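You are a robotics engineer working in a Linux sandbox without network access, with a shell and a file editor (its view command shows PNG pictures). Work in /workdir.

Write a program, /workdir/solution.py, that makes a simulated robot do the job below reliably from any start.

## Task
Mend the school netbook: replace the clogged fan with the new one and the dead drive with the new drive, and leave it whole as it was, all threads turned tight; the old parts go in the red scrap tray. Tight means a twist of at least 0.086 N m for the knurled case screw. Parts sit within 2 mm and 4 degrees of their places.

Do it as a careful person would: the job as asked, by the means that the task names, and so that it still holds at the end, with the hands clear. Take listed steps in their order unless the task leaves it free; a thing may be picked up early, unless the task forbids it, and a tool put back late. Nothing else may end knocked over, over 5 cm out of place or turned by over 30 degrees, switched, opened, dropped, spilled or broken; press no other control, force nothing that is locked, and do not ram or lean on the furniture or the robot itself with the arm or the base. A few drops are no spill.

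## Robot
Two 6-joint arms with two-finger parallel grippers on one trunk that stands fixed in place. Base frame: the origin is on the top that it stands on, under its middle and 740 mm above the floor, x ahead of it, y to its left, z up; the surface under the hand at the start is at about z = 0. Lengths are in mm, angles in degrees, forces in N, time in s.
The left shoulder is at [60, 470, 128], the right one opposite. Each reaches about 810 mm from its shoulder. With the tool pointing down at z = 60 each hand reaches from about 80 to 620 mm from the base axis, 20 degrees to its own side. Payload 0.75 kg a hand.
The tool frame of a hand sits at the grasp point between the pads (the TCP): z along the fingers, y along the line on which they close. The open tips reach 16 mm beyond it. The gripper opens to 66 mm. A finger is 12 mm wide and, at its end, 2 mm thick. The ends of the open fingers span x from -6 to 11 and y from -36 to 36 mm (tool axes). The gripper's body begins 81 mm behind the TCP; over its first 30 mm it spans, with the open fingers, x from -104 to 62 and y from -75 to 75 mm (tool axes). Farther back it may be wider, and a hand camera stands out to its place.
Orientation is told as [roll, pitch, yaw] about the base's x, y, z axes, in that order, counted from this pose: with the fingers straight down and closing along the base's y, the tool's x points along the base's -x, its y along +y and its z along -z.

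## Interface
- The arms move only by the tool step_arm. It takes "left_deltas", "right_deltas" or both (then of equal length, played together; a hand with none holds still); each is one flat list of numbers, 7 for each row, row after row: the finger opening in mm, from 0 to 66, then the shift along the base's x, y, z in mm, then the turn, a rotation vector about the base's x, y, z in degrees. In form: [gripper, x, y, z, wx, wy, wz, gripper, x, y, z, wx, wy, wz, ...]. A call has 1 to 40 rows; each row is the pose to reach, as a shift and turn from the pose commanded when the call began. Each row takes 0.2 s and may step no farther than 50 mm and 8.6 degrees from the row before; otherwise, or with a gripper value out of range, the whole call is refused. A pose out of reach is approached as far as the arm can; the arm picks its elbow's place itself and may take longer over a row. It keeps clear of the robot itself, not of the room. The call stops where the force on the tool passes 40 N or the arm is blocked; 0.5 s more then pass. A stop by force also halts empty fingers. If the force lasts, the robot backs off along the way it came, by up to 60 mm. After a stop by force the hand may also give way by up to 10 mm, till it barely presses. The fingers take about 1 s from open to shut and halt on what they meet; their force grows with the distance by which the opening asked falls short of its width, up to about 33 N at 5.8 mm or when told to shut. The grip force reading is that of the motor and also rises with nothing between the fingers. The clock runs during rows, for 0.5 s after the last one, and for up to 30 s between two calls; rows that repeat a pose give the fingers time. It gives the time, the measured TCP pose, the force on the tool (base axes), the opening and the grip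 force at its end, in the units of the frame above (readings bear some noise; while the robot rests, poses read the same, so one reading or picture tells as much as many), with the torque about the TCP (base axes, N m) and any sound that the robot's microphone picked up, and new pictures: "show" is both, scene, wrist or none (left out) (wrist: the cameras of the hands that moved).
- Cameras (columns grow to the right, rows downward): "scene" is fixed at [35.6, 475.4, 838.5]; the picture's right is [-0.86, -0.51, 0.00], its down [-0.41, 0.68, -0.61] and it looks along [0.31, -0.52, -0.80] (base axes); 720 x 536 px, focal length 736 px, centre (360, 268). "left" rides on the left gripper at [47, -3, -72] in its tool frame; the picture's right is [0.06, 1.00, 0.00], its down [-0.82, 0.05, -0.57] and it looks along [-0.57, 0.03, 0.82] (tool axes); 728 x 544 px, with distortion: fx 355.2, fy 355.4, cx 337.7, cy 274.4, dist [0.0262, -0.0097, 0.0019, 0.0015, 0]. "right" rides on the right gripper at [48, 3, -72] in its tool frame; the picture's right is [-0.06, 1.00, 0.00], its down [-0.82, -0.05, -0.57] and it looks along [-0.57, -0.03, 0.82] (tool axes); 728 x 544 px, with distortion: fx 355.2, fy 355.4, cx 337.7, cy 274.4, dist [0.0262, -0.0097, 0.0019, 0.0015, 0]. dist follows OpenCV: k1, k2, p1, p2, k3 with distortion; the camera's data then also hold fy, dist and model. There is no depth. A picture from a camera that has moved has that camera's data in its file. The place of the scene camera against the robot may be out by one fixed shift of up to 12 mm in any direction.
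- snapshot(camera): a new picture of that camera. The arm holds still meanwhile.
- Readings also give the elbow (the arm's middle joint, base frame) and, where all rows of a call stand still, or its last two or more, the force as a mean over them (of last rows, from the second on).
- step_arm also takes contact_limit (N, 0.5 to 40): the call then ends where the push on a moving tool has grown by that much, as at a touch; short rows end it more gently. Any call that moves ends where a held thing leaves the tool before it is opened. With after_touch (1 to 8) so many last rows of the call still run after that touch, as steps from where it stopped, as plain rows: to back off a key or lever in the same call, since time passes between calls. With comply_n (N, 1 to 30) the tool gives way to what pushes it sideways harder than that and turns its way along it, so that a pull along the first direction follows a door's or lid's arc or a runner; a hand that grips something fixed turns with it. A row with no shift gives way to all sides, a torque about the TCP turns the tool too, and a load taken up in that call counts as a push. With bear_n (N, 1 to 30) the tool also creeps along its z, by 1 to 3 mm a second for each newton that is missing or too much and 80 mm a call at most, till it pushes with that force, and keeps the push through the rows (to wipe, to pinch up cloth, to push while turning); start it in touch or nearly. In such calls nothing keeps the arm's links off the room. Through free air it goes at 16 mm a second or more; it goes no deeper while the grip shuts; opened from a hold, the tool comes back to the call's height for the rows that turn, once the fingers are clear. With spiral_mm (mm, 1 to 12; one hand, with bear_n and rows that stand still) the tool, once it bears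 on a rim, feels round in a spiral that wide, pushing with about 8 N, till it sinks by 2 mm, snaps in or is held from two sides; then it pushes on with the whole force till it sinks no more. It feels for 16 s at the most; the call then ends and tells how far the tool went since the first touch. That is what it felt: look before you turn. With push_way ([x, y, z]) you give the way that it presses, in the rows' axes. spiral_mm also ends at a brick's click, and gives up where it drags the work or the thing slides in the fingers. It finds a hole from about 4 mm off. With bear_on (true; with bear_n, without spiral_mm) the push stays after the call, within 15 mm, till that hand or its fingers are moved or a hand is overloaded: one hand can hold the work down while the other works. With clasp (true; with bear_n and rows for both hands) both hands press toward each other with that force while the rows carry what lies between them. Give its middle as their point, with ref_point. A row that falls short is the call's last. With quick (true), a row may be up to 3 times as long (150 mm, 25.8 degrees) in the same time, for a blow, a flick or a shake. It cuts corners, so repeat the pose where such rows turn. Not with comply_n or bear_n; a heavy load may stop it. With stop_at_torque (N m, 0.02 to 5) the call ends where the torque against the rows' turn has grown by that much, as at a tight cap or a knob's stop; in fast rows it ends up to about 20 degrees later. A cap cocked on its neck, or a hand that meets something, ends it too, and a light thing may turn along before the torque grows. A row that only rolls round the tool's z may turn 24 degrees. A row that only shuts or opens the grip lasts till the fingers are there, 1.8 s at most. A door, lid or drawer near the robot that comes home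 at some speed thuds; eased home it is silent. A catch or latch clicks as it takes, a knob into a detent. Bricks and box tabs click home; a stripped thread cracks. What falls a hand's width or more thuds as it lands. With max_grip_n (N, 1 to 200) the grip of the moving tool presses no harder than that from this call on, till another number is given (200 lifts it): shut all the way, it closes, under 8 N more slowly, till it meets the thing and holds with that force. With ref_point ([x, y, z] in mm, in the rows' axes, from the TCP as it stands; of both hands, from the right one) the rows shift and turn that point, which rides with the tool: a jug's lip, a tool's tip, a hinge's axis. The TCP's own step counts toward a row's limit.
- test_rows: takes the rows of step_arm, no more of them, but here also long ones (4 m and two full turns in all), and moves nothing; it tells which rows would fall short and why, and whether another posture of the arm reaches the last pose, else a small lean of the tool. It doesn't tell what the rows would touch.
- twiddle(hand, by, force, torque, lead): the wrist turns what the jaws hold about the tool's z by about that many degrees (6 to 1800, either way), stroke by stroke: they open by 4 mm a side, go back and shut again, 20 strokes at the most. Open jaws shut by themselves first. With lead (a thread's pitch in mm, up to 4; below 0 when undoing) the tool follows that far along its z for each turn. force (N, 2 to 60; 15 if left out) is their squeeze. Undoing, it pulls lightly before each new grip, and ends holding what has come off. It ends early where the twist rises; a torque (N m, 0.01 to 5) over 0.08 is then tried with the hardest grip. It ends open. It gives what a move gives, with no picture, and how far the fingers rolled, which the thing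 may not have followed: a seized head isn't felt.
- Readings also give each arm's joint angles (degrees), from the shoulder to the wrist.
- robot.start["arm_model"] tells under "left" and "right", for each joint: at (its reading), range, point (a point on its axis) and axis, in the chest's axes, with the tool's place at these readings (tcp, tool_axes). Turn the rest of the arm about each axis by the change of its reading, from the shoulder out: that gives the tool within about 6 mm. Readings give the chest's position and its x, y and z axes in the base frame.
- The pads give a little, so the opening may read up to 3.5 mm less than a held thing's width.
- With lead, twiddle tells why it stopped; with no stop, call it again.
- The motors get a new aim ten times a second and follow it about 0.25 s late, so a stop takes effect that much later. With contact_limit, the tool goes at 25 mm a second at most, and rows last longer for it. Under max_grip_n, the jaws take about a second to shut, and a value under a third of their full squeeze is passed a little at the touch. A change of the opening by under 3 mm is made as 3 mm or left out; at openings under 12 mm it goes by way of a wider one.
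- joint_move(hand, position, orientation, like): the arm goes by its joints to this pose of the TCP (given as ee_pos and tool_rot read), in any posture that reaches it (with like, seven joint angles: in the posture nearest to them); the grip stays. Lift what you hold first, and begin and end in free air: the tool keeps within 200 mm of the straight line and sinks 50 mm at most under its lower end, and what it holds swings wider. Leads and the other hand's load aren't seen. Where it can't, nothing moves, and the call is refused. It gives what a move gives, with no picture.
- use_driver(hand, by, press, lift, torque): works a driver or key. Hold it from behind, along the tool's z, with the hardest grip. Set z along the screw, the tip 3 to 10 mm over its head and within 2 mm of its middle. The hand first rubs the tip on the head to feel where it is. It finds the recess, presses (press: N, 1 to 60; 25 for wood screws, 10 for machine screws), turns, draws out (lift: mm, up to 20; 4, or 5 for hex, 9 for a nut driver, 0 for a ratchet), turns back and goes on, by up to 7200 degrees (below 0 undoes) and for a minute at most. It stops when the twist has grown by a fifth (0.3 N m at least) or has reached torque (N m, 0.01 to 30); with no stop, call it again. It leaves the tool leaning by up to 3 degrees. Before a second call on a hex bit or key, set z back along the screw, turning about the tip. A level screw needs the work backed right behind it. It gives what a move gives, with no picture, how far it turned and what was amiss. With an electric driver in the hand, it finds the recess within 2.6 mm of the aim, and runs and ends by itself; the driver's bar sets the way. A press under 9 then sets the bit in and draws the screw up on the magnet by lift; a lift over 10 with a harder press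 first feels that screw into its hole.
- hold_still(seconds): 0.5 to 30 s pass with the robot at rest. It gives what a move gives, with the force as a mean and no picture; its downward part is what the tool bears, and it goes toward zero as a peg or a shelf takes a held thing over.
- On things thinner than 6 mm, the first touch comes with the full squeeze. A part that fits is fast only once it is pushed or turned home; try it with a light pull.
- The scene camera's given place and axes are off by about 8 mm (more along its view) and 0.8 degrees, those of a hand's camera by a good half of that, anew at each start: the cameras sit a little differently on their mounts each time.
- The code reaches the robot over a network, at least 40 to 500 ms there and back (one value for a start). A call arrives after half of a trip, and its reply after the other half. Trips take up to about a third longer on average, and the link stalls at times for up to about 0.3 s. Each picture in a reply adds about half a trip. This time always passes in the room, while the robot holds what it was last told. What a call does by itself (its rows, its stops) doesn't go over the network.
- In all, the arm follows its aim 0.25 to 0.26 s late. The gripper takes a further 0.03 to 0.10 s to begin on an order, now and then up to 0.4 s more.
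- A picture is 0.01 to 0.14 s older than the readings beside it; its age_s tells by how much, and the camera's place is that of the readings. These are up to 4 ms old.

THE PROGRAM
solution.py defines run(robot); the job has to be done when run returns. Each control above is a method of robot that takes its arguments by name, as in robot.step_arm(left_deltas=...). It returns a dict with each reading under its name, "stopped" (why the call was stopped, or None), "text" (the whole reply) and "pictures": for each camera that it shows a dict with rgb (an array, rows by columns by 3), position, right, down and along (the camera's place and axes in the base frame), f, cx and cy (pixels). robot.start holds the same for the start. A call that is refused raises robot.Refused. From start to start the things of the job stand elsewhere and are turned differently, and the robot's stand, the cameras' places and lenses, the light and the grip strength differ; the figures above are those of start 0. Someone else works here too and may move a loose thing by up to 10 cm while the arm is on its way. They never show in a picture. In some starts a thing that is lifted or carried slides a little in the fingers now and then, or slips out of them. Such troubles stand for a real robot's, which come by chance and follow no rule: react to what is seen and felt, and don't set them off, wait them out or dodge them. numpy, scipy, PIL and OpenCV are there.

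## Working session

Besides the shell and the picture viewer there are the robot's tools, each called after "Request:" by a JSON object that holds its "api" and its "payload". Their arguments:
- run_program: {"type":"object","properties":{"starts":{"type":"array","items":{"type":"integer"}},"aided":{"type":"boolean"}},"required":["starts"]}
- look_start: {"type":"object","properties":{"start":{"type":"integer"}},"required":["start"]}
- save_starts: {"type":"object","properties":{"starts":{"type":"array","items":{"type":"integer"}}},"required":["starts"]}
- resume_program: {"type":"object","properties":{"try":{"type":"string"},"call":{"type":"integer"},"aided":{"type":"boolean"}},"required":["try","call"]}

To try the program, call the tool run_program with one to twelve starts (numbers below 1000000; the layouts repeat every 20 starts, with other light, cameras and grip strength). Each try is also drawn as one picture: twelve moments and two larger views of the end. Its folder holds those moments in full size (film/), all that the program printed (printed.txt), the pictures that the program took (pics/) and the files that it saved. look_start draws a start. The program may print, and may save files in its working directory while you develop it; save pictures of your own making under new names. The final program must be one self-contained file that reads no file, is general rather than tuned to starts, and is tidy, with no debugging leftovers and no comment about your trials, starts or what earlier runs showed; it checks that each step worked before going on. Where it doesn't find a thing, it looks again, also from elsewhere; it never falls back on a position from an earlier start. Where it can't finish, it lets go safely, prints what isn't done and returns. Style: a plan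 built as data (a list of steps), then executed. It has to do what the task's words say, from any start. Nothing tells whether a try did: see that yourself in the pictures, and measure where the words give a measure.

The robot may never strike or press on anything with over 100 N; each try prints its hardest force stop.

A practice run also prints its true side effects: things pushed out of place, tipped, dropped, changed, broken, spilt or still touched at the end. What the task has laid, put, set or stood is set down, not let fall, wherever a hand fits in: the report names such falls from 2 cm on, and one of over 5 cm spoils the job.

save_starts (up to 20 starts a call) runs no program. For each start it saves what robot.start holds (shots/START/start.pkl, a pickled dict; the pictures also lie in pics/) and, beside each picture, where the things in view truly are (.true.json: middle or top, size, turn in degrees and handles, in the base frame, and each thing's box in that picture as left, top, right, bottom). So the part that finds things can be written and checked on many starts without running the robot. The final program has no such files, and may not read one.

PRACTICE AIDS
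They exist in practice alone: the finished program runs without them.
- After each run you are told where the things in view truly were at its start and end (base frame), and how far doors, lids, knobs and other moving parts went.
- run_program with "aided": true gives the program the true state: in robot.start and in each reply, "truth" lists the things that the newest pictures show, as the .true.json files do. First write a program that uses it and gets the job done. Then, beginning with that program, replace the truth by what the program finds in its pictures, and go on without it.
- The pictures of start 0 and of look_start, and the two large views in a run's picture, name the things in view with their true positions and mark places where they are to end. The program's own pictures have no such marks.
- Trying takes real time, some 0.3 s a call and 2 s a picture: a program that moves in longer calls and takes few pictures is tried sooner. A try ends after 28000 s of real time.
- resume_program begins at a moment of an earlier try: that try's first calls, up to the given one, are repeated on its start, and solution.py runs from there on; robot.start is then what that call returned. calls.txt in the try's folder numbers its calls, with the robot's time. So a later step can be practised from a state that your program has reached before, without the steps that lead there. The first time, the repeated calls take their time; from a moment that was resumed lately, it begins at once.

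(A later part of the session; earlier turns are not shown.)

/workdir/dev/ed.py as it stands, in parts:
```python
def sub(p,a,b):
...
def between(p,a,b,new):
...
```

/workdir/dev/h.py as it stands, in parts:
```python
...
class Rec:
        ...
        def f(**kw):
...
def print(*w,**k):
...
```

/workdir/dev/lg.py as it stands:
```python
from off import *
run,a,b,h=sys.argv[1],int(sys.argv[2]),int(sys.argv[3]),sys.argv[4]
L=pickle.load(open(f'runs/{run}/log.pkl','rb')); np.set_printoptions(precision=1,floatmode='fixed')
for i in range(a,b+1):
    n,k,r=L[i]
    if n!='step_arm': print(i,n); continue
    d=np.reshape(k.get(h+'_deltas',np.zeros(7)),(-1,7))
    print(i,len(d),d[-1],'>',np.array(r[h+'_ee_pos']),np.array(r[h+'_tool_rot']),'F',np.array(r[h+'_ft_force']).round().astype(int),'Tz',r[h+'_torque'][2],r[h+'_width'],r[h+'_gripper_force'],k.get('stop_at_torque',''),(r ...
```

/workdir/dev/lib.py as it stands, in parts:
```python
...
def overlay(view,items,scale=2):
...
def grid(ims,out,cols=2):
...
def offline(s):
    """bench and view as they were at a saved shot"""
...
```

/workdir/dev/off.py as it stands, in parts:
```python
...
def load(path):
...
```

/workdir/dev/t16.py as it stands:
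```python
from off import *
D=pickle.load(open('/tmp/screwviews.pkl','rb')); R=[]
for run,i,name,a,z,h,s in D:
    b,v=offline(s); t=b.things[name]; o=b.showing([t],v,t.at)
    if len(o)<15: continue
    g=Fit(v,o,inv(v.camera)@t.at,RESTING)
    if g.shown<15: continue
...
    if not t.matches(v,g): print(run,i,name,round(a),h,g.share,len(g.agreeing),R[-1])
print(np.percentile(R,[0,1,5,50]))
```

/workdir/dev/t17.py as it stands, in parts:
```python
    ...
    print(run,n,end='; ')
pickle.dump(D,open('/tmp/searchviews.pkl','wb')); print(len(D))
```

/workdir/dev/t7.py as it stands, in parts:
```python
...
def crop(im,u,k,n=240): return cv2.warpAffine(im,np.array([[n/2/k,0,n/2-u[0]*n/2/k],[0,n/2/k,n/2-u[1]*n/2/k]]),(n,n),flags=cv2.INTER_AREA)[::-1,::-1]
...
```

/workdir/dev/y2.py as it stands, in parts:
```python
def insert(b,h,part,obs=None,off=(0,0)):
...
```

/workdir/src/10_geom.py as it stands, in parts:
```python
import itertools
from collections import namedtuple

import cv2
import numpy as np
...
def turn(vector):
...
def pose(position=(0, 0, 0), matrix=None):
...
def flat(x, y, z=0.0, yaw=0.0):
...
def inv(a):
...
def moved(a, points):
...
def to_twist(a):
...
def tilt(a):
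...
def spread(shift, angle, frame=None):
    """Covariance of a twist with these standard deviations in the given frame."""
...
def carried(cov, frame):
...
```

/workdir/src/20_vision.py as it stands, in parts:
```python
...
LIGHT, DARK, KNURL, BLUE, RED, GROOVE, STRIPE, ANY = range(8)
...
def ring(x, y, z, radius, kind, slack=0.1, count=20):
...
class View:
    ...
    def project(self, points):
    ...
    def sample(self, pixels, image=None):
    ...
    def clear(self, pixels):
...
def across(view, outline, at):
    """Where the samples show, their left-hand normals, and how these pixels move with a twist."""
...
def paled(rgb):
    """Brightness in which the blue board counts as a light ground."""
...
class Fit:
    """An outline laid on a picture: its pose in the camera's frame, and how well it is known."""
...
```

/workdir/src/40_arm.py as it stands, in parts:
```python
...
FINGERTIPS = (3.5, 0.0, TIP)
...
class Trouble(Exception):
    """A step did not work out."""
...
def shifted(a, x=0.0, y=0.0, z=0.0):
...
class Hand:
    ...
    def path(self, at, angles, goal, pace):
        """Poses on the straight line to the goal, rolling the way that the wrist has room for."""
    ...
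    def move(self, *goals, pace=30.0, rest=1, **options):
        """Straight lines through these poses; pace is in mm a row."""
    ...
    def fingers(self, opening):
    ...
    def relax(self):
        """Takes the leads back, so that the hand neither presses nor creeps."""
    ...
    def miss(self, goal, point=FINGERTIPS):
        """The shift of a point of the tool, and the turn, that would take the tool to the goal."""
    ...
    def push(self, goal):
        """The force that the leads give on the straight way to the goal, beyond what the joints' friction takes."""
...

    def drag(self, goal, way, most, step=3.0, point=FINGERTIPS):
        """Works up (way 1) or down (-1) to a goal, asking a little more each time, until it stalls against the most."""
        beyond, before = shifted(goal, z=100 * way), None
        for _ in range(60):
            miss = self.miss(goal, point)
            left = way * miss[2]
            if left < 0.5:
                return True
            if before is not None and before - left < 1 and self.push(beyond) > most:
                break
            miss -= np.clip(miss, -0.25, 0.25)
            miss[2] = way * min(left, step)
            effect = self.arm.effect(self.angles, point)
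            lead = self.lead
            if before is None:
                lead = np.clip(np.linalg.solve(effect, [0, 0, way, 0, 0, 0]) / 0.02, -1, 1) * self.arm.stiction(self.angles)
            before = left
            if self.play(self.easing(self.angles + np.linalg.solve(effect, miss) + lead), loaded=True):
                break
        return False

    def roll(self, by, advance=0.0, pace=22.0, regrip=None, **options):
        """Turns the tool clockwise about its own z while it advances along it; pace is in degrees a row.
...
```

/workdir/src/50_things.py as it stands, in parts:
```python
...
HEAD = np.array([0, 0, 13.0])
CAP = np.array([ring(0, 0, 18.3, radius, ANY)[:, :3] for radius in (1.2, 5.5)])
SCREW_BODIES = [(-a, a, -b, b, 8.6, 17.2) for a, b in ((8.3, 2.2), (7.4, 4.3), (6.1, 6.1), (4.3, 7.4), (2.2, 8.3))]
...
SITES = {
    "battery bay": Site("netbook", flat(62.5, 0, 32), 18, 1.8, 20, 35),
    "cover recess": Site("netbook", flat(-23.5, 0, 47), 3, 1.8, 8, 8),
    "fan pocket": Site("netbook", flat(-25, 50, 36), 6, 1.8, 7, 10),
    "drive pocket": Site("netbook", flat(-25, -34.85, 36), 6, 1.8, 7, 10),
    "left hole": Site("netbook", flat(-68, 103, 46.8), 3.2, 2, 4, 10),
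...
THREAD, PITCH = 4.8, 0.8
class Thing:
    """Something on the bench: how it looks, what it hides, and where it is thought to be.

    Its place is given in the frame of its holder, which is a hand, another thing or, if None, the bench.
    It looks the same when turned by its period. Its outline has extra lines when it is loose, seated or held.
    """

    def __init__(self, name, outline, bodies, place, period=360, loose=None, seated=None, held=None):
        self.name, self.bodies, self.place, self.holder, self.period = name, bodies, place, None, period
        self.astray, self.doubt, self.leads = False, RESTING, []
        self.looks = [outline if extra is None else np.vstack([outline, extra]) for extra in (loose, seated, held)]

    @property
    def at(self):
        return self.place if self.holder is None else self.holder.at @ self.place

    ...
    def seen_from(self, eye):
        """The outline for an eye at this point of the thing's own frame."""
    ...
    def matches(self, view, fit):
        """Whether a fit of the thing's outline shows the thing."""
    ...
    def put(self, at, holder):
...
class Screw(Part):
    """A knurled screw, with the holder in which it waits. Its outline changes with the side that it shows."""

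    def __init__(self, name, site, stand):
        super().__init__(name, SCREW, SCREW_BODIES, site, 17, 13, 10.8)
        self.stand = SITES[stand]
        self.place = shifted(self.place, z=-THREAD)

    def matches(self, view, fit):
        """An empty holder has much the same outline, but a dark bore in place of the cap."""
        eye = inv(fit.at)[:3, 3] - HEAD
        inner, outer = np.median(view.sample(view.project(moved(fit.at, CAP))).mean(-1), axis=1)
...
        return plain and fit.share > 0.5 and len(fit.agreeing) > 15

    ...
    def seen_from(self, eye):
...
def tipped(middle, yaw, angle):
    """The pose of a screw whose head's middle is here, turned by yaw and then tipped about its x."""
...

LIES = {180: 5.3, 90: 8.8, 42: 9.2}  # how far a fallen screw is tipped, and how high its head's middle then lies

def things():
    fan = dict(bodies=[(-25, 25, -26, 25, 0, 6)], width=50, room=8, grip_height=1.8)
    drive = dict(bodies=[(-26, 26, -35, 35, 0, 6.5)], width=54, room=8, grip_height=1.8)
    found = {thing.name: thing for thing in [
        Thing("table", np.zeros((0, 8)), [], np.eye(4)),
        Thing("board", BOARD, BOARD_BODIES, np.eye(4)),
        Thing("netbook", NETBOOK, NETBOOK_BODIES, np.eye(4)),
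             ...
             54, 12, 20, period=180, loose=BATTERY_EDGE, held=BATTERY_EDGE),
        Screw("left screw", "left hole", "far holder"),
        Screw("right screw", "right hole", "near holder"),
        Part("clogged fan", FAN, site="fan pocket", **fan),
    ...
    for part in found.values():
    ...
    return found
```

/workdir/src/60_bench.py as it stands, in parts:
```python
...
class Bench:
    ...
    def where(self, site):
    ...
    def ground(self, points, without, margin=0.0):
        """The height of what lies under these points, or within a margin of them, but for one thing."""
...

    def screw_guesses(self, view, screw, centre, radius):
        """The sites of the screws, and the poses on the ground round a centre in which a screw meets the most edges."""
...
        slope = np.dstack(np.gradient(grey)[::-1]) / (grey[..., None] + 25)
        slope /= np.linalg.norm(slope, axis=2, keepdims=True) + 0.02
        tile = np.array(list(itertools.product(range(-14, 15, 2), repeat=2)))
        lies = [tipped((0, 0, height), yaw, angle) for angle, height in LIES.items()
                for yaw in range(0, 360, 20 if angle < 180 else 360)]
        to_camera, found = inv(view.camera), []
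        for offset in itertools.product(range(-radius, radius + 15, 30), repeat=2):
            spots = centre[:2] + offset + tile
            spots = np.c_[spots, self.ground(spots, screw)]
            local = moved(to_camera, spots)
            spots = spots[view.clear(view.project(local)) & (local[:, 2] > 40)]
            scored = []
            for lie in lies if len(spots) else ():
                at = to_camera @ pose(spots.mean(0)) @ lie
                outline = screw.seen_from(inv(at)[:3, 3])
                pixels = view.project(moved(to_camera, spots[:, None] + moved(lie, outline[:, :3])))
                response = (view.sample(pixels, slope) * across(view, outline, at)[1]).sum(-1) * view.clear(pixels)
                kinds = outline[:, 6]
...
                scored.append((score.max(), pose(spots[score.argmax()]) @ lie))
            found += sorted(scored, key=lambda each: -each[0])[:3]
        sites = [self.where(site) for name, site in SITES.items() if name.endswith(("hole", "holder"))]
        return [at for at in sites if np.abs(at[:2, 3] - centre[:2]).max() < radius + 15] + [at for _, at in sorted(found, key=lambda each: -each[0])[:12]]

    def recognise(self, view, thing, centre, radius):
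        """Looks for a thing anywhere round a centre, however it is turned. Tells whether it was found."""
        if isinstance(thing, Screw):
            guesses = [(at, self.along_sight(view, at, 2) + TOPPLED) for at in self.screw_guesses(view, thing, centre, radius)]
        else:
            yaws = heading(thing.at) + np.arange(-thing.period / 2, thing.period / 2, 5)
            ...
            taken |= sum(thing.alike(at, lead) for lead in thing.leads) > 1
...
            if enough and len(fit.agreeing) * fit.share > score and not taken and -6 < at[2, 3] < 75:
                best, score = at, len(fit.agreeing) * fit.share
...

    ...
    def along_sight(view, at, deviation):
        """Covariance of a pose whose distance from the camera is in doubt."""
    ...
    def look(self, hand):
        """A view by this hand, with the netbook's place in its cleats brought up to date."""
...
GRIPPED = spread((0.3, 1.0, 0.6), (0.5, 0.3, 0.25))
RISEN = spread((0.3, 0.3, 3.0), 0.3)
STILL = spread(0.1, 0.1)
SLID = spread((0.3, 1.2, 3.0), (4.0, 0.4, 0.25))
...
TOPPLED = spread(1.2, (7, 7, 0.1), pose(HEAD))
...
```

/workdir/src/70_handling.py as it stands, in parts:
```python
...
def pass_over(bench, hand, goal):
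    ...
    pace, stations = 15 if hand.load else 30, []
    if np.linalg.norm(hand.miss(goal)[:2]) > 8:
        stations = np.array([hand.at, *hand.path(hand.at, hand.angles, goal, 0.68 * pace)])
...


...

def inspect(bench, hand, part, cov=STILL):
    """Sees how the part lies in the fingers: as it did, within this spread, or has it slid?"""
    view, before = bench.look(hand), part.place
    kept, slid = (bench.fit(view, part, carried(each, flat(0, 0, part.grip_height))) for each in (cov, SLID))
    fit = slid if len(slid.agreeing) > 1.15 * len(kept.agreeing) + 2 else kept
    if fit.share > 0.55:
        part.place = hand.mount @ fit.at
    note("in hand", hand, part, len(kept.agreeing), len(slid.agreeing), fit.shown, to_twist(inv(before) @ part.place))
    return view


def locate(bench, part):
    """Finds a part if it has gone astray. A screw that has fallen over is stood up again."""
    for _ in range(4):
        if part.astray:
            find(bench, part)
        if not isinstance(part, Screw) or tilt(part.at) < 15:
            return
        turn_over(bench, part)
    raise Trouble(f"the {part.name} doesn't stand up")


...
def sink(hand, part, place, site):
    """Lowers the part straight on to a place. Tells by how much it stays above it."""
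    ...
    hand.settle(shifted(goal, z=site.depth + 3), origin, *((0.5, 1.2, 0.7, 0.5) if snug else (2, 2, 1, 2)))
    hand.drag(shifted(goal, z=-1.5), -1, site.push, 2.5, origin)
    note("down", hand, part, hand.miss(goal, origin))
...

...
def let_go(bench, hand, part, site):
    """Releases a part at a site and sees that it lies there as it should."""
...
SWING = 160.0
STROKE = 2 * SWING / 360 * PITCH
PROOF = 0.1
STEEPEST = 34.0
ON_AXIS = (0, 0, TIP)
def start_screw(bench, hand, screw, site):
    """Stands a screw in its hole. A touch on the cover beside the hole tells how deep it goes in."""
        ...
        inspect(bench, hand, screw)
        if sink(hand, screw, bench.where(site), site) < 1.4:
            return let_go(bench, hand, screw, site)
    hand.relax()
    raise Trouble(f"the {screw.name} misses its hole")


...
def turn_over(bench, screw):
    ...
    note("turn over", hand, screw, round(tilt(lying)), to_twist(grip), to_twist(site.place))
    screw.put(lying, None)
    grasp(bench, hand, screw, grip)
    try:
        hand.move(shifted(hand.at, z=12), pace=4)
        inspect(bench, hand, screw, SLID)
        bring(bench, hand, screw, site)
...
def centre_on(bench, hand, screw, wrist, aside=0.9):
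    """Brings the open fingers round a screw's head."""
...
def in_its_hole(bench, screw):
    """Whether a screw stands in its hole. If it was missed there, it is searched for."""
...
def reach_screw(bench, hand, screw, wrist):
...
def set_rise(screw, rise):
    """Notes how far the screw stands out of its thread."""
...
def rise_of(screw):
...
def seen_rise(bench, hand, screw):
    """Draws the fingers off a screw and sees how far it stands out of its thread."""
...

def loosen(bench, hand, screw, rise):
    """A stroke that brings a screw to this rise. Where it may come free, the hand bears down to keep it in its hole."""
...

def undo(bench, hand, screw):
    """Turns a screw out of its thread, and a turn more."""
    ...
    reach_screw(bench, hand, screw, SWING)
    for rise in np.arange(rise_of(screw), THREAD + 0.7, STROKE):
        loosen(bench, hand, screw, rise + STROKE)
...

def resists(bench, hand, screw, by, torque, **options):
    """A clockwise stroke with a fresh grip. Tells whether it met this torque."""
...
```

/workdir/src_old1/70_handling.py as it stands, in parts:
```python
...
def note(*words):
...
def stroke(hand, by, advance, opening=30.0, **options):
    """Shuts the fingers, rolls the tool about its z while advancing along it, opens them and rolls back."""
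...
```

View /workdir/v/a.png

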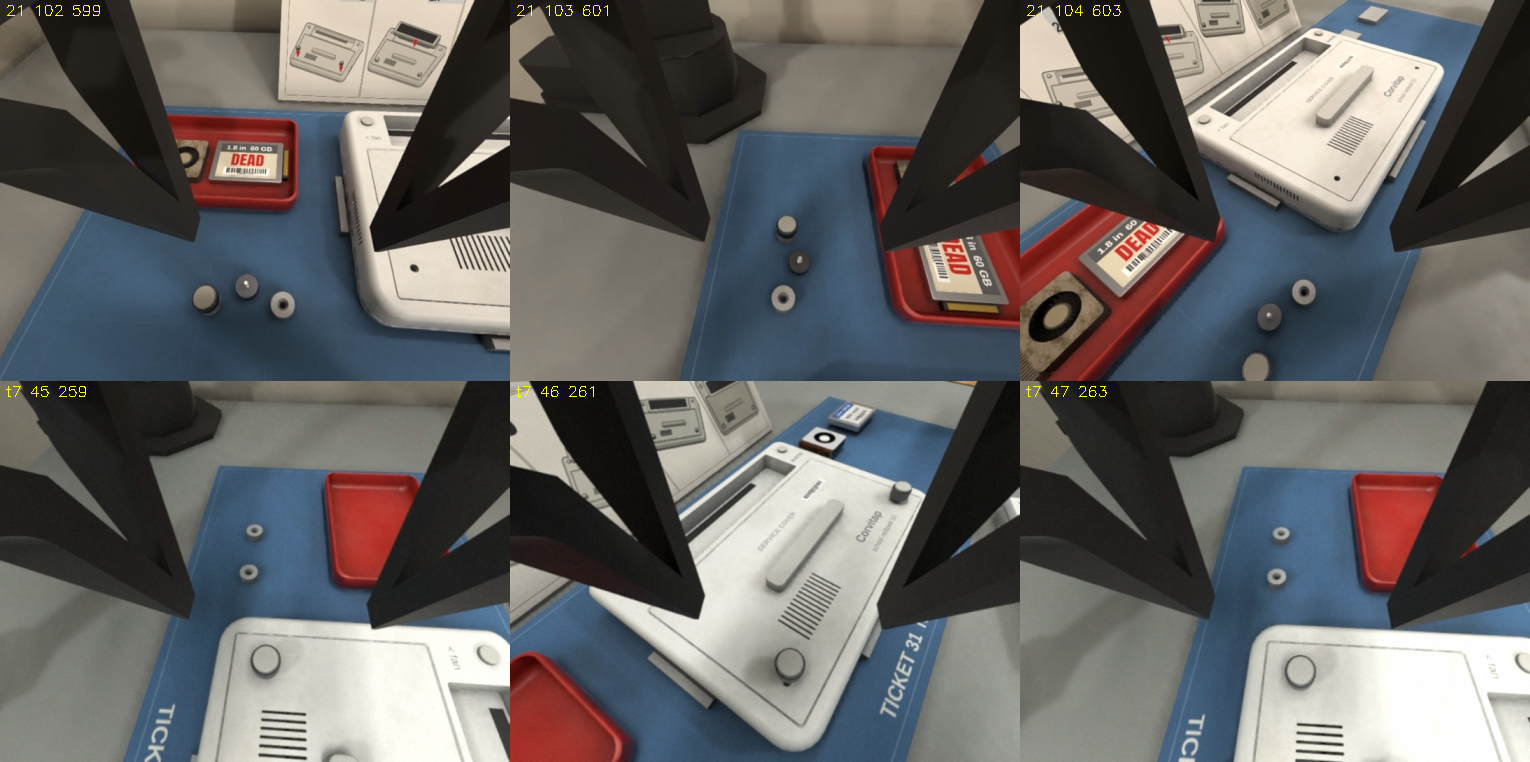

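```bash
cd /workdir; sed -i 's/^LIES = {180: 5.3, 90: 8.8, 42: 9.2}/LIES = {0: 13.0, 42: 9.2, 90: 8.8, 180: 5.3}/' src/50_things.py; sed -i 's/for yaw in range(0, 360, 20 if angle < 180 else 360)\]/for yaw in range(0, 360, 20 if angle % 180 else 360)]/' src/60_bench.py
cat > dev/t18.py <<'E'
from off import *
from t7 import crop
import multiprocessing as mp
D=pickle.load(open('/tmp/searchviews.pkl','rb'))
def job(d):
    run,i,s,tr=d; b,v=offline(s); t=b.things['right screw']; centre=moved(s['tool'],FINGERTIPS); out=[]
    for n in ('left screw','right screw'): b.things[n].put(flat(900,900),None)
    eye=v.camera[:3,3]; t0=time.time()
    for k,guess in enumerate(b.screw_guesses(v,t,centre,115)):
        o=t.seen_from(moved(inv(guess),eye)); f=Fit(v,o,inv(v.camera)@guess,b.along_sight(v,guess,2)+TOPPLED); at=v.camera@f.at
        if f.share<.55 or len(f.agreeing)<16: continue
        c=moved(at,(0,0,9.3)); dist=[(np.linalg.norm(c-p),abs(tilt(at)-tl)) for p,tl in tr]; dd=min(dist,default=(99,0))
        l=moved(f.at,HEAD); im=crop(overlay(v,[(o,f.at,f.agreeing)],2),v.project(l)*2+.5,2*18*355/l[2],110)
        out.append(dict(run=run,i=i,at=at,fat=f.at,share=f.share,n=len(f.agreeing),len=len(o),d=dd,im=im,ok=t.matches(v,f)))
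    vis=[(p,tl) for p,tl in tr if np.abs(p-centre)[:2].max()<115 and v.clear(v.project(moved(inv(v.camera),p+np.array([[0,0,0],[9,0,0],[-9,0,0],[0,9,0],[0,-9,0]])))).all()]
    return run,i,out,vis,time.time()-t0
rng=np.random.default_rng(0); sel=[]
for run in sorted({d[0] for d in D}):
    G=[d for d in D if d[0]==run]; sel+=G[:9]+[G[k] for k in rng.permutation(len(G))[:5] if k>=9]
with mp.Pool(2) as p: R=p.map(job,sel)
pickle.dump(R,open('/tmp/cands.pkl','wb')); print(len(R),np.mean([r[4] for r in R]))
E
OMP_NUM_THREADS=1 timeout 570 python3 dev/t18.py
```

```text
135 2.553403319252862
```

```bash
cd /workdir; cat > dev/t19.py <<'E'
from off import *
R=pickle.load(open('/tmp/cands.pkl','rb')); P=[];N=[];miss=[]
for run,i,out,vis,_ in R:
    for p,tl in vis:
        c=[o for o in out if np.linalg.norm(moved(o['at'],(0,0,9.3))-p)<9]
        if not c: miss.append((run[2:],i,p.round().tolist(),tl)); continue
        P.append(max(c,key=lambda o:o['n']*o['share']))
    N+=[o for o in out if o['d'][0]>16 and o['ok']]
print(len(P),'missed',len(miss),miss[:12])
print('P share',np.percentile([o['share'] for o in P],[0,5,10,25,50]),'n',np.percentile([o['n'] for o in P],[0,5,10,25,50]),'badtilt',sum(o['d'][1]>15 for o in P))
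print('N',len(N),np.percentile([o['share'] for o in N],[50,90,95,99,100]))
def tag(o): im=np.ascontiguousarray(o['im']); cv2.putText(im,f"{o['n']}/{o['share']:.2f} {o['d'][1]:.0f}",(1,10),0,.38,(255,255,0)); return im
grid([tag(o) for o in sorted(P,key=lambda o:o['share'])[:28]]+[tag(o) for o in P if o['d'][1]>15][:14]+[tag(o) for o in sorted(N,key=lambda o:-o['share'])[:42]],'v/a.png',14)
E
python3 dev/t19.py
```

```text
136 missed 7 [('9_start7', 126, [-61.0, 203.0, 22.0], 180), ('0_start21', 102, [-79.0, 218.0, 22.0], 180), ('0_start21', 104, [-79.0, 218.0, 22.0], 180), ('0_start21', 189, [-79.0, 218.0, 22.0], 180), ('0_start21', 217, [-79.0, 218.0, 22.0], 180), ('0_start21', 111, [-79.0, 218.0, 22.0], 180), ('0_start7', 188, [-66.0, 97.0, 59.0], 0)]
P share [0.66 0.82 0.84 0.9  0.95] n [17. 33. 34. 36. 39.] badtilt 3
N 298 [0.61 0.68 0.73 0.76 0.81]
```

View /workdir/v/a.png

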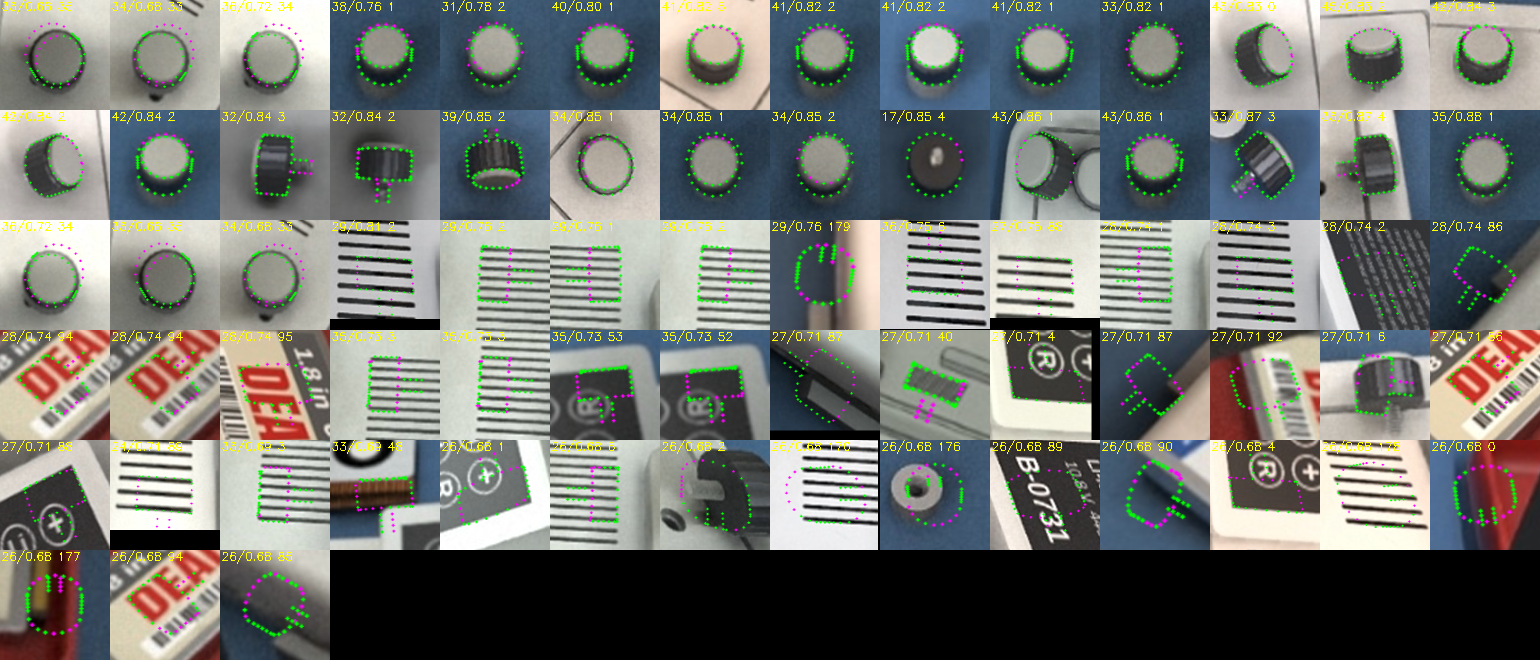

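```bash
cd /workdir; for r in runs/029_start* runs/030_start*; do echo -n "$(basename $r): "; grep -h "\] rise" $r/notes.txt | awk '{printf "%s%s ", substr($3,1,1), $NF}'; echo; done; grep -h "stroke" runs/030_start*/notes.txt | grep -v "0.1 [-01] False" | awk '{print $(NF-2), $(NF-1), $NF, $(NF-3)}' | sed 's/T.*\]//' | paste -sd'|' | cut -c1-1800
```

```text
029_start12: R4.8 L4.8 L0.2 R0.4 
029_start13: R4.5 L4.5 L0.2 R0.4 
029_start14: R4.8 L4.6 
029_start15: R4.4 L4.8 
029_start16: R4.8 L3.1 L3.4 L0.2 R0.1 
029_start17: R4.7 L4.7 
029_start7: R4.2 L4.1 
029_start8: R4.9 L4.1 L-1.1 R0.6 
030_start14: R4.4 L3.8 L-0.7 R0.7 
030_start15: R4.6 L4.8 L0.2 R0.3 
030_start17: R4.6 L4.5 L0.2 R0.2 
030_start18: R4.4 L4.9 L0.4 R0.2 
030_start19: R4.5 L4.8 L0.3 R0.3 
030_start20: R4.3 L4.5 L-0.0 R0.5 
030_start21: R4.1 L4.3 
030_start22: R4.6 L4.5 L0.1 R0.2 
030_start23: R4.3 L4.8 L0.1 R0.5 
030_start7: R4.2 L3.1 
0.1 -1 False y176t0|0.1 250 y46t0|0.2 10 y43t0|0.1 14 y40t0|0.1 25 y-3t0|0.2 0 False y-3t0|0.1 5 y-4t0|0.1 299 y32t0|0.2 0 False y32t0|0.1 25 y31t0|0.1 256 y37t0|0.2 0 False y36t0|0.1 21 y35t0|0.1 -1 False y253t0|0.1 -1 False y-64t0|0.1 18 y-30t0|0.2 0 False y-31t0|0.1 21 y-31t0|0.1 308 y14t0|0.2 10 y13t0|0.1 11 y13t0|0.1 -1 False y157t0|0.1 264 y58t0|0.2 0 False y57t0|0.1 3 y56t0|0.1 280 y37t0|0.2 0 False y35t0|0.1 17 y34t0|0.1 278 y14t0|0.2 0 False y12t0|0.1 8 y12t0|0.1 263 y30t0|0.2 0 False y28t0|0.1 4 y28t0|0.1 281 y-44t0|0.2 15 y-45t0|0.1 13 y-45t0|0.1 2 False y251t0|0.1 7 y43t0|0.2 6 False y33t0|0.1 5 y42t0|0.1 284 y36t0|0.2 1 False y35t0|0.1 23 y34t0|0.1 -1 False y168t0|0.1 270 y26t0|0.2 1 False y25t0|0.1 5 y24t0|0.1 273 y27t0|0.2 2 y26t0|0.1 8 y26t0|0.1 -1 False y132t0|0.1 308 y38t0|0.1 204 y35t0|0.2 1 False y34t0|0.1 6 y43t0
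```

```bash
cd /workdir; cat > dev/t20.py <<'E'
from off import *
import glob
for run in sorted(glob.glob(f'runs/{sys.argv[1]}_start*')):
    L=pickle.load(open(run+'/log.pkl','rb')); out={'left':[],'right':[]}
    for i,(n,k,r) in enumerate(L):
        if 'stop_at_torque' in k:
            h='left' if 'left_deltas' in k else 'right'; d=np.reshape(k[h+'_deltas'],(-1,7)); by=np.linalg.norm(d[:,4:],axis=1).max()
            def yaw(r): 
                T=[t for t in r.get('truth',[]) if 'screw' in t['name'] and np.hypot(*(np.array(t['centre'][:2])-r[h+'_ee_pos'][:2]))<40]; return T[0]['yaw'] if T else np.nan
            if by>100 and not r['stopped']: continue
            st=r['stopped'] or ''; row=st.split('row ')[1].split()[0] if 'row ' in st else '-'
            out[h].append(f"{by:.0f}:r{row} j{abs(r[h+'_joint angles'][6]-L[i-2][2][h+'_joint angles'][6]) if h+'_joint angles' in L[i-2][2] else -1:.0f} T{r[h+'_torque'][2]:.2f} y{yaw(r):.0f}" + (f">{yaw(L[i+1][2]):.0f}" if yaw(L[i+1][2])!=yaw(r) else ''))
    for h in out:
        if out[h]: print(run[9:],h[0],' | '.join(out[h]))
E
python3 dev/t20.py 030; python3 - <<'E'
import pickle
L=pickle.load(open('/workdir/runs/030_start23/log.pkl','rb')); print(L[720][2]['text'][:900])
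E
```

```text
t: 1254.0
left_ee_pos: [302.4, 240.0, 167.9]
left_tool_rot: [-2.9, -1.1, 2.0]
left_ft_force: [0.0, 0.2, -0.5]
left_torque: [0.02, -0.03, 0.03]
left_width: 30.4
left_gripper_force: 0.0
left_joint angles: [42.7, -5.3, 0.0, 107.8, 1.4, 74.7, 44.3]
left_elbow: [82.8, 449.0, 432.0]
right_ee_pos: [279.8, -155.2, 70.3]
right_tool_rot: [-1.5, -3.7, -153.8]
right_ft_force: [-2.1, -0.4, 0.5]
right_torque: [0.11, -0.04, -0.31]
right_width: 16.0
right_gripper_force: 33.2
right_joint angles: [53.5, 13.1, 0.0, 104.1, 3.3, 65.4, -154.2]
right_elbow: [134.9, -369.0, 407.1]
right joints allow a turn about the tool's z of: [330.0, -20.0]
chest position: [0.0, -0.1, 128.0]
chest axes: [[1.0, 0.0, 0.0], [0.0, 1.0, 0.0], [0.0, 0.0, 1.0]]
stops so far: 1, the hardest at 50 N
stopped in row 4 (right hand): the torque grew by the amount asked; the commanded pose is now the measured oneTraceback (most recent call last):
  File "/workdir/dev/t20.py", line 12, in <module>
    out[h].append(f"{by:.0f}:r{row} j{abs(r[h+'_joint angles'][6]-L[i-2][2][h+'_joint angles'][6]) if h+'_joint angles' in L[i-2][2] else -1:.0f} T{r[h+'_torque'][2]:.2f} y{yaw(r):.0f}" + (f">{yaw(L[i+1][2]):.0f}" if yaw(L[i+1][2])!=yaw(r) else ''))
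                                                                                                                                                                                                                         ~~~^^^^^^^^^^^
  File "/workdir/dev/t20.py", line 9, in yaw
    T=[t for t in r.get('truth',[]) if 'screw' in t['name'] and np.hypot(*(np.array(t['centre'][:2])-r[h+'_ee_pos'][:2]))<40]; return T[0]['yaw'] if T else np.nan
                                                                                                     ~^^^^^^^^^^^^^
KeyError: 'right_ee_pos'
```

```bash
cd /workdir; cat > dev/t20.py <<'E'
from off import *
import glob
for run in sorted(glob.glob(f'runs/{sys.argv[1]}_start*')):
    L=pickle.load(open(run+'/log.pkl','rb')); out={'left':[],'right':[]}; last=None
    for i,(n,k,r) in enumerate(L):
        if 'stop_at_torque' in k:
            h='left' if 'left_deltas' in k else 'right'; d=np.reshape(k[h+'_deltas'],(-1,7)); by=np.linalg.norm(d[:,4:],axis=1).max(); p=r[h+'_ee_pos'][:2]
            def yaw(r): 
                T=[t for t in r.get('truth',[]) if 'screw' in t['name'] and np.hypot(*(np.array(t['centre'][:2])-p))<40]; return T[0]['yaw'] if T else np.nan
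            if by<100 or r['stopped']:
              st=r['stopped'] or ''; row=st.split('row ')[1].split()[0] if 'row ' in st else '-'
              out[h].append(f"{by:.0f}:r{row} j{abs(r[h+'_joint angles'][6]-last[h+'_joint angles'][6]):.0f} T{r[h+'_torque'][2]:.2f} y{yaw(r):.0f}" + (f">{yaw(L[i+1][2]):.0f}" if yaw(L[i+1][2])!=yaw(r) else ''))
        if 'left_ee_pos' in r: last=r
    for h in out:
        if out[h]: print(run[9:],h[0],' | '.join(out[h]))
E
python3 dev/t20.py 030;python3 dev/t20.py 029
```

```text
start14 l 320:r14 j250 T-0.21 y-44 | 20:r7 j10 T-0.14 y-47 | 30:r4 j14 T-0.18 y-50
start14 r 320:r3 j25 T-0.16 y-93>-92 | 20:r- j0 T-0.07 y-93 | 30:r- j0 T-0.17 y-94 | 30:r4 j5 T-0.23 y-94
start15 l 320:r16 j298 T-0.20 y-58 | 20:r- j0 T-0.11 y-58 | 30:r5 j25 T-0.20 y-59
start15 r 320:r14 j256 T-0.24 y-53 | 20:r- j1 T-0.12 y-54 | 30:r4 j21 T-0.21 y-55
start17 l 320:r4 j19 T-0.24 y-120 | 20:r- j0 T-0.08 y-121 | 30:r4 j20 T-0.20 y-121
start17 r 320:r16 j308 T-0.15 y-76 | 20:r7 j10 T-0.08 y-77 | 30:r4 j11 T-0.16 y-77
start18 l 320:r14 j264 T-0.29 y-32 | 20:r- j0 T-0.11 y-33 | 30:r3 j3 T-0.14 y-34
start18 r 320:r15 j280 T-0.26 y-53 | 20:r- j0 T-0.10 y-55 | 30:r4 j17 T-0.14 y-56
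start19 l 320:r15 j278 T-0.13 y-76 | 20:r- j0 T-0.08 y-78 | 30:r4 j9 T-0.18 y-78
start19 r 320:r14 j265 T-0.30 y-60 | 20:r- j0 T-0.11 y-62 | 30:r4 j4 T-0.19 y-62
start20 l 320:r15 j281 T-0.29 y-134 | 20:r10 j14 T-0.23 y-135 | 30:r4 j13 T-0.26 y-135
start20 r 320:r3 j6 T-0.23 y-47 | 20:r- j0 T-0.08 y-57 | 30:r4 j5 T-0.29 y-48
start22 l 320:r15 j284 T-0.30 y-54 | 20:r- j0 T-0.09 y-55 | 30:r4 j24 T-0.14 y-56
start22 r 320:r15 j269 T-0.17 y-64 | 20:r- j0 T-0.10 y-65 | 30:r4 j6 T-0.18 y-66>-65
start23 l 320:r15 j274 T-0.17 y-63 | 20:r4 j2 T-0.24 y-64 | 30:r4 j8 T-0.24 y-64
start23 r 320:r16 j308 T-0.07 y-52 | 320:r12 j203 T-0.14 y-55 | 20:r- j0 T-0.08 y-56 | 30:r4 j5 T-0.31 y-47
start12 l 320:r14 j259 T-0.29 y-28 | 20:r- j0 T-0.06 y-29 | 30:r4 j4 T-0.21 y-21>-20
start12 r 320:r15 j278 T-0.31 y-49 | 20:r- j1 T-0.13 y-51 | 30:r4 j17 T-0.19 y-52
start13 l 320:r15 j281 T-0.19 y-70 | 20:r- j0 T-0.07 y-78 | 30:r4 j11 T-0.15 y-78
start13 r 320:r15 j266 T-0.20 y-62 | 20:r- j0 T-0.16 y-63 | 30:r4 j4 T-0.20 y-64
start16 l 320:r16 j298 T-0.12 y90 | 20:r- j0 T-0.10 y89 | 30:r3 j3 T-0.18 y89
start16 r 320:r14 j261 T-0.11 y-57 | 20:r- j0 T-0.06 y-58 | 30:r5 j25 T-0.08 y-58
start8 l 320:r15 j271 T-0.33 y-36 | 20:r5 j5 T-0.27 y-37 | 30:r2 j3 T-0.31 y-37
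start8 r 320:r15 j278 T-0.22 y-66 | 20:r- j0 T-0.12 y-68 | 30:r3 j6 T-0.21 y-68
```

```bash
cd /workdir; cat > /tmp/e.py <<'E'
import sys; sys.path.insert(0,'/workdir/dev')
from ed import *
# --- recogniser
between('60_bench.py',"    def screw_guesses","    def recognise",'''    def screw_guesses(self, view, screw, centre, radius):
        """The screws' sites round a centre, and for each way to lie the poses there that meet the most edges."""
        grey = cv2.GaussianBlur(paled(view.smooth), (0, 0), 2.0)
        slope = np.dstack(np.gradient(grey)[::-1]) / (grey[..., None] + 25)
        slope /= np.linalg.norm(slope, axis=2, keepdims=True) + 0.02
        to_camera = inv(view.camera)

        def best(spots, lie):
            at = to_camera @ pose(spots.mean(0)) @ lie
            outline = screw.seen_from(inv(at)[:3, 3])
            pixels = view.project(moved(to_camera, spots[:, None] + moved(lie, outline[:, :3])))
            response = (view.sample(pixels, slope) * across(view, outline, at)[1]).sum(-1) * view.clear(pixels)
            kinds = outline[:, 6]
            score = np.select([kinds == KNURL, kinds == LIGHT], [-response, response], np.abs(response) - 0.2).mean(1)
            return -score.max(), pose(spots[score.argmax()]) @ lie

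        tiles = []
        for offset in itertools.product(range(-radius, radius + 15, 30), repeat=2):
            spots = centre[:2] + offset + list(itertools.product(range(-14, 15, 2), repeat=2))
            spots = np.c_[spots, self.ground(spots, screw)]
            local = moved(to_camera, spots)
            tiles.append(spots[view.clear(view.project(local)) & (local[:, 2] > 40)])
        sites = [self.where(site) for name, site in SITES.items() if name.endswith(("hole", "holder"))]
        guesses = [at for at in sites if np.abs(at[:2, 3] - centre[:2]).max() < radius + 15]
        for angle, height in LIES.items():
            lies = [tipped((0, 0, height), yaw, angle) for yaw in range(0, 360, 20 if angle % 180 else 360)]
            found = [each for spots in tiles if len(spots)
                     for each in sorted((best(spots, lie) for lie in lies), key=itemgetter(0))[:2]]
            guesses += [at for _, at in sorted(found, key=itemgetter(0))[:7]]
        return guesses

''')
sub('10_geom.py',"from collections import namedtuple\n","from collections import namedtuple\nfrom operator import itemgetter\n")
sub('60_bench.py',"""            enough = len(fit.agreeing) > max(0.4 * len(outline), 22) and fit.share > 0.7 and thing.matches(view, fit)
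""","""            enough = fit.share > thing.sure and len(fit.agreeing) > 0.55 * thing.sure * len(outline)
            enough &= thing.matches(view, fit)
""")
sub('50_things.py',"""    It looks the same when turned by its period. Its outline has extra lines when it is loose, seated or held.
    \"\"\"
""","""    It looks the same when turned by its period. Its outline has extra lines when it is loose, seated or held.
    \"\"\"
    sure = 0.7  # the share of its outline that has to show for a find in a new place
""")
sub('50_things.py',"""Its outline changes with the side that it shows.\"\"\"
""","""Its outline changes with the side that it shows.\"\"\"
    sure = 0.78
""")
sub('50_things.py',"""        inner, outer = np.median(view.sample(view.project(moved(fit.at, CAP))).mean(-1), axis=1)
        plain = inner > 0.78 * outer or eye[2] < 0.45 * np.linalg.norm(eye)
""","""        face = FACE + HEAD + (0, 0, 5 * np.sign(eye[2]))
        inner, outer = np.median(view.sample(view.project(moved(fit.at, face))).mean(-1), axis=1)
        plain = inner > 0.78 * outer or abs(eye[2]) < 0.45 * np.linalg.norm(eye)
""")
sub('50_things.py',"CAP = np.array([ring(0, 0, 18.3,","FACE = np.array([ring(0, 0, 0,")
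sub('50_things.py',"but a dark bore in place of the cap.","but a dark bore in the middle of its face.")
sub('60_bench.py',"RISEN = spread((0.3, 0.3, 3.0), 0.3)","RISEN = spread((0.5, 0.5, 3.0), 0.5)")
# --- drag
sub('40_arm.py',"""    def drag(self, goal, way, most, step=3.0, point=FINGERTIPS):
        \"\"\"Works up (way 1) or down (-1) to a goal, asking a little more each time, until it stalls against the most.\"\"\"
""","""    def drag(self, goal, way, most, step=3.0, point=FINGERTIPS, steer=True):
        \"\"\"Works up (way 1) or down (-1) to a goal, asking a little more each time, until it stalls against the most.

        Without steer it doesn't press sideways when it stalls.
        \"\"\"
""")
sub('40_arm.py',"""            if before is not None and before - left < 1 and self.push(beyond) > most:
                break
            miss -= np.clip(miss, -0.25, 0.25)
""","""            stalled = before is not None and before - left < 1
            if stalled and self.push(beyond) > most:
                break
            miss = (miss - np.clip(miss, -0.25, 0.25)) * (steer or not stalled)
""")
sub('70_handling.py',"hand.drag(shifted(goal, z=-1.5), -1, site.push, 2.5, origin)","hand.drag(shifted(goal, z=-1.5), -1, site.push, 2.5, origin, not isinstance(part, Screw))")
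sub('70_handling.py',"if np.linalg.norm(hand.miss(goal)[:2]) > 8:","if np.linalg.norm(hand.miss(goal)[[0, 1, 5]]) > 8:")
between('70_handling.py',"def inspect(","def locate(",'''def inspect(bench, hand, part, cov=STILL):
    """Sees how the part lies in the fingers: as it did, within this spread, or has it slid or swung?"""
    view, before = bench.look(hand), part.place

    def swung(angle, cov):
        part.place = pose(FINGERTIPS, turn((0, angle, 0))) @ inv(pose(FINGERTIPS)) @ before
        return bench.fit(view, part, carried(cov, flat(0, 0, part.grip_height)))

    kept, slid = swung(0, cov), swung(0, SLID)
    fit = slid if len(slid.agreeing) > 1.15 * len(kept.agreeing) + 2 else kept
    if fit.share < 0.6:
        fits = [swung(angle, SLID) for angle in range(-80, 81, 10)]
        fit = max([fit, *(each for each in fits if each.share > 0.75)], key=lambda each: len(each.agreeing))
    part.place = hand.mount @ fit.at if fit.share > 0.55 else before
    note("in hand", hand, part, len(kept.agreeing), len(slid.agreeing), len(fit.agreeing), fit.shown, to_twist(inv(before) @ part.place))
    return view


''')
sub('70_handling.py',"""        if sink(hand, screw, bench.where(site), site) < 1.4:
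            return let_go(bench, hand, screw, site)
""","""        if sink(hand, screw, bench.where(site), site) < 1.4:
            inspect(bench, hand, screw)
            if tilt(screw.at) < 10:
                return let_go(bench, hand, screw, site)
""")
sub('70_handling.py',"""    screw.put(lying, None)
    grasp""","""    screw.put(lying, None)
    screw.doubt = spread((2, 2, 0.7), (0.5, 0.5, 4), pose(HEAD, lying[:3, :3].T))
    grasp""")
sub('70_handling.py',"inspect(bench, hand, screw, SLID)","inspect(bench, hand, screw, GRIPPED)")
between('70_handling.py',"def loosen(","def undo(",'''def back_off(hand, screw):
    hand.move(shifted(hand.at, z=22), pace=6)
    raise Trouble(f"a stroke on the {screw.name} went amiss")


def loosen(bench, hand, screw):
    """An anticlockwise stroke. The hand bears down lightly, so that a screw that comes free stays in its hole."""
    centre_on(bench, hand, screw, SWING)
    hand.fingers(0)
    begin = hand.at
    stopped = hand.roll(-2 * SWING, 1.5)
    if not stopped:
        set_rise(screw, rise_of(screw) + STROKE)
        goal = shifted(begin @ flat(0, 0, 0, hand.wrist - SWING), z=STROKE)
        note("loose", hand, screw, hand.miss(goal, ON_AXIS))
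        hand.drag(goal, -1, 3, 2, ON_AXIS, False)
    hand.relax()
    hand.fingers(screw.opening)
    if stopped:
        back_off(hand, screw)


''')
between('70_handling.py',"    for rise in np.arange(rise_of","def resists(",'''    for _ in np.arange(rise_of(screw), THREAD + 0.7, STROKE):
        loosen(bench, hand, screw)
    rise = seen_rise(bench, hand, screw)
    if rise < THREAD / 2:
        set_rise(screw, rise)
        raise Trouble(f"the {screw.name} is still in its thread")


''')
between('70_handling.py',"def resists(",None,'''def twist(bench, hand, screw, by, pace, **options):
    """A clockwise stroke with a fresh grip. Tells whether the torque stopped it."""
    centre_on(bench, hand, screw, -SWING)
    stopped = hand.roll(by, min(by / 360 * PITCH, rise_of(screw)), pace, screw.opening, **options)
    set_rise(screw, rise_of(screw) - (hand.wrist + SWING if stopped else by) / 360 * PITCH)
    note("stroke", hand, screw, options, round(hand.wrist + SWING), bool(stopped))
    if stopped:
        hand.fingers(screw.opening)
        if "torque" not in stopped:
            back_off(hand, screw)
    return bool(stopped)


def tighten(bench, hand, screw):
    """Runs a screw home and proves that it takes the torque asked.

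    A stop may turn it back a little, so a last slow twist without one follows, as far as the pads hold.
    """
    if not in_its_hole(bench, screw):
        start_screw(bench, bench.hands["left"], screw, screw.site)
    set_rise(screw, rise_of(screw))
    reach_screw(bench, hand, screw, -SWING)
    for _ in range(16):
        by, pace = (2 * SWING, 22) if rise_of(screw) > 0.9 else (SWING, 11)
        if twist(bench, hand, screw, by, pace, stop_at_torque=SNUG) and rise_of(screw) < 0.9:
            break
    set_rise(screw, 0)
    if not any(twist(bench, hand, screw, 30, 11, stop_at_torque=TIGHT) for _ in range(3)):
        raise Trouble(f"the {screw.name} isn't tight")
    twist(bench, hand, screw, 26, 2.5)
    rise = seen_rise(bench, hand, screw)
    if rise > 2:
        set_rise(screw, rise)
        raise Trouble(f"the {screw.name} isn't down")
''')
sub('70_handling.py',"PROOF = 0.1\n","SNUG, TIGHT = 0.07, 0.095\n")
E
python3 /tmp/e.py; ./mk.sh dev/none.py
OMP_NUM_THREADS=1 timeout 570 python3 dev/t18.py; sed -i 's/^grid.*//' dev/t19.py; python3 dev/t19.py; python3 dev/t16.py | tail -3
```

```text
135 2.6638693844830548
142 missed 1 [('0_start21', 102, [-79.0, 218.0, 22.0], 180)]
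P share [0.68 0.82 0.84 0.9  0.95] n [17.  32.  34.  36.  38.5] badtilt 5
N 340 [0.61 0.71 0.73 0.76 0.81]Traceback (most recent call last):
  File "/workdir/dev/t16.py", line 8, in <module>
    cap=np.median(v.sample(v.project(moved(g.at,CAP))).mean(-1),axis=1); R.append(cap[0]/cap[1])
                                                ^^^
NameError: name 'CAP' is not defined
```

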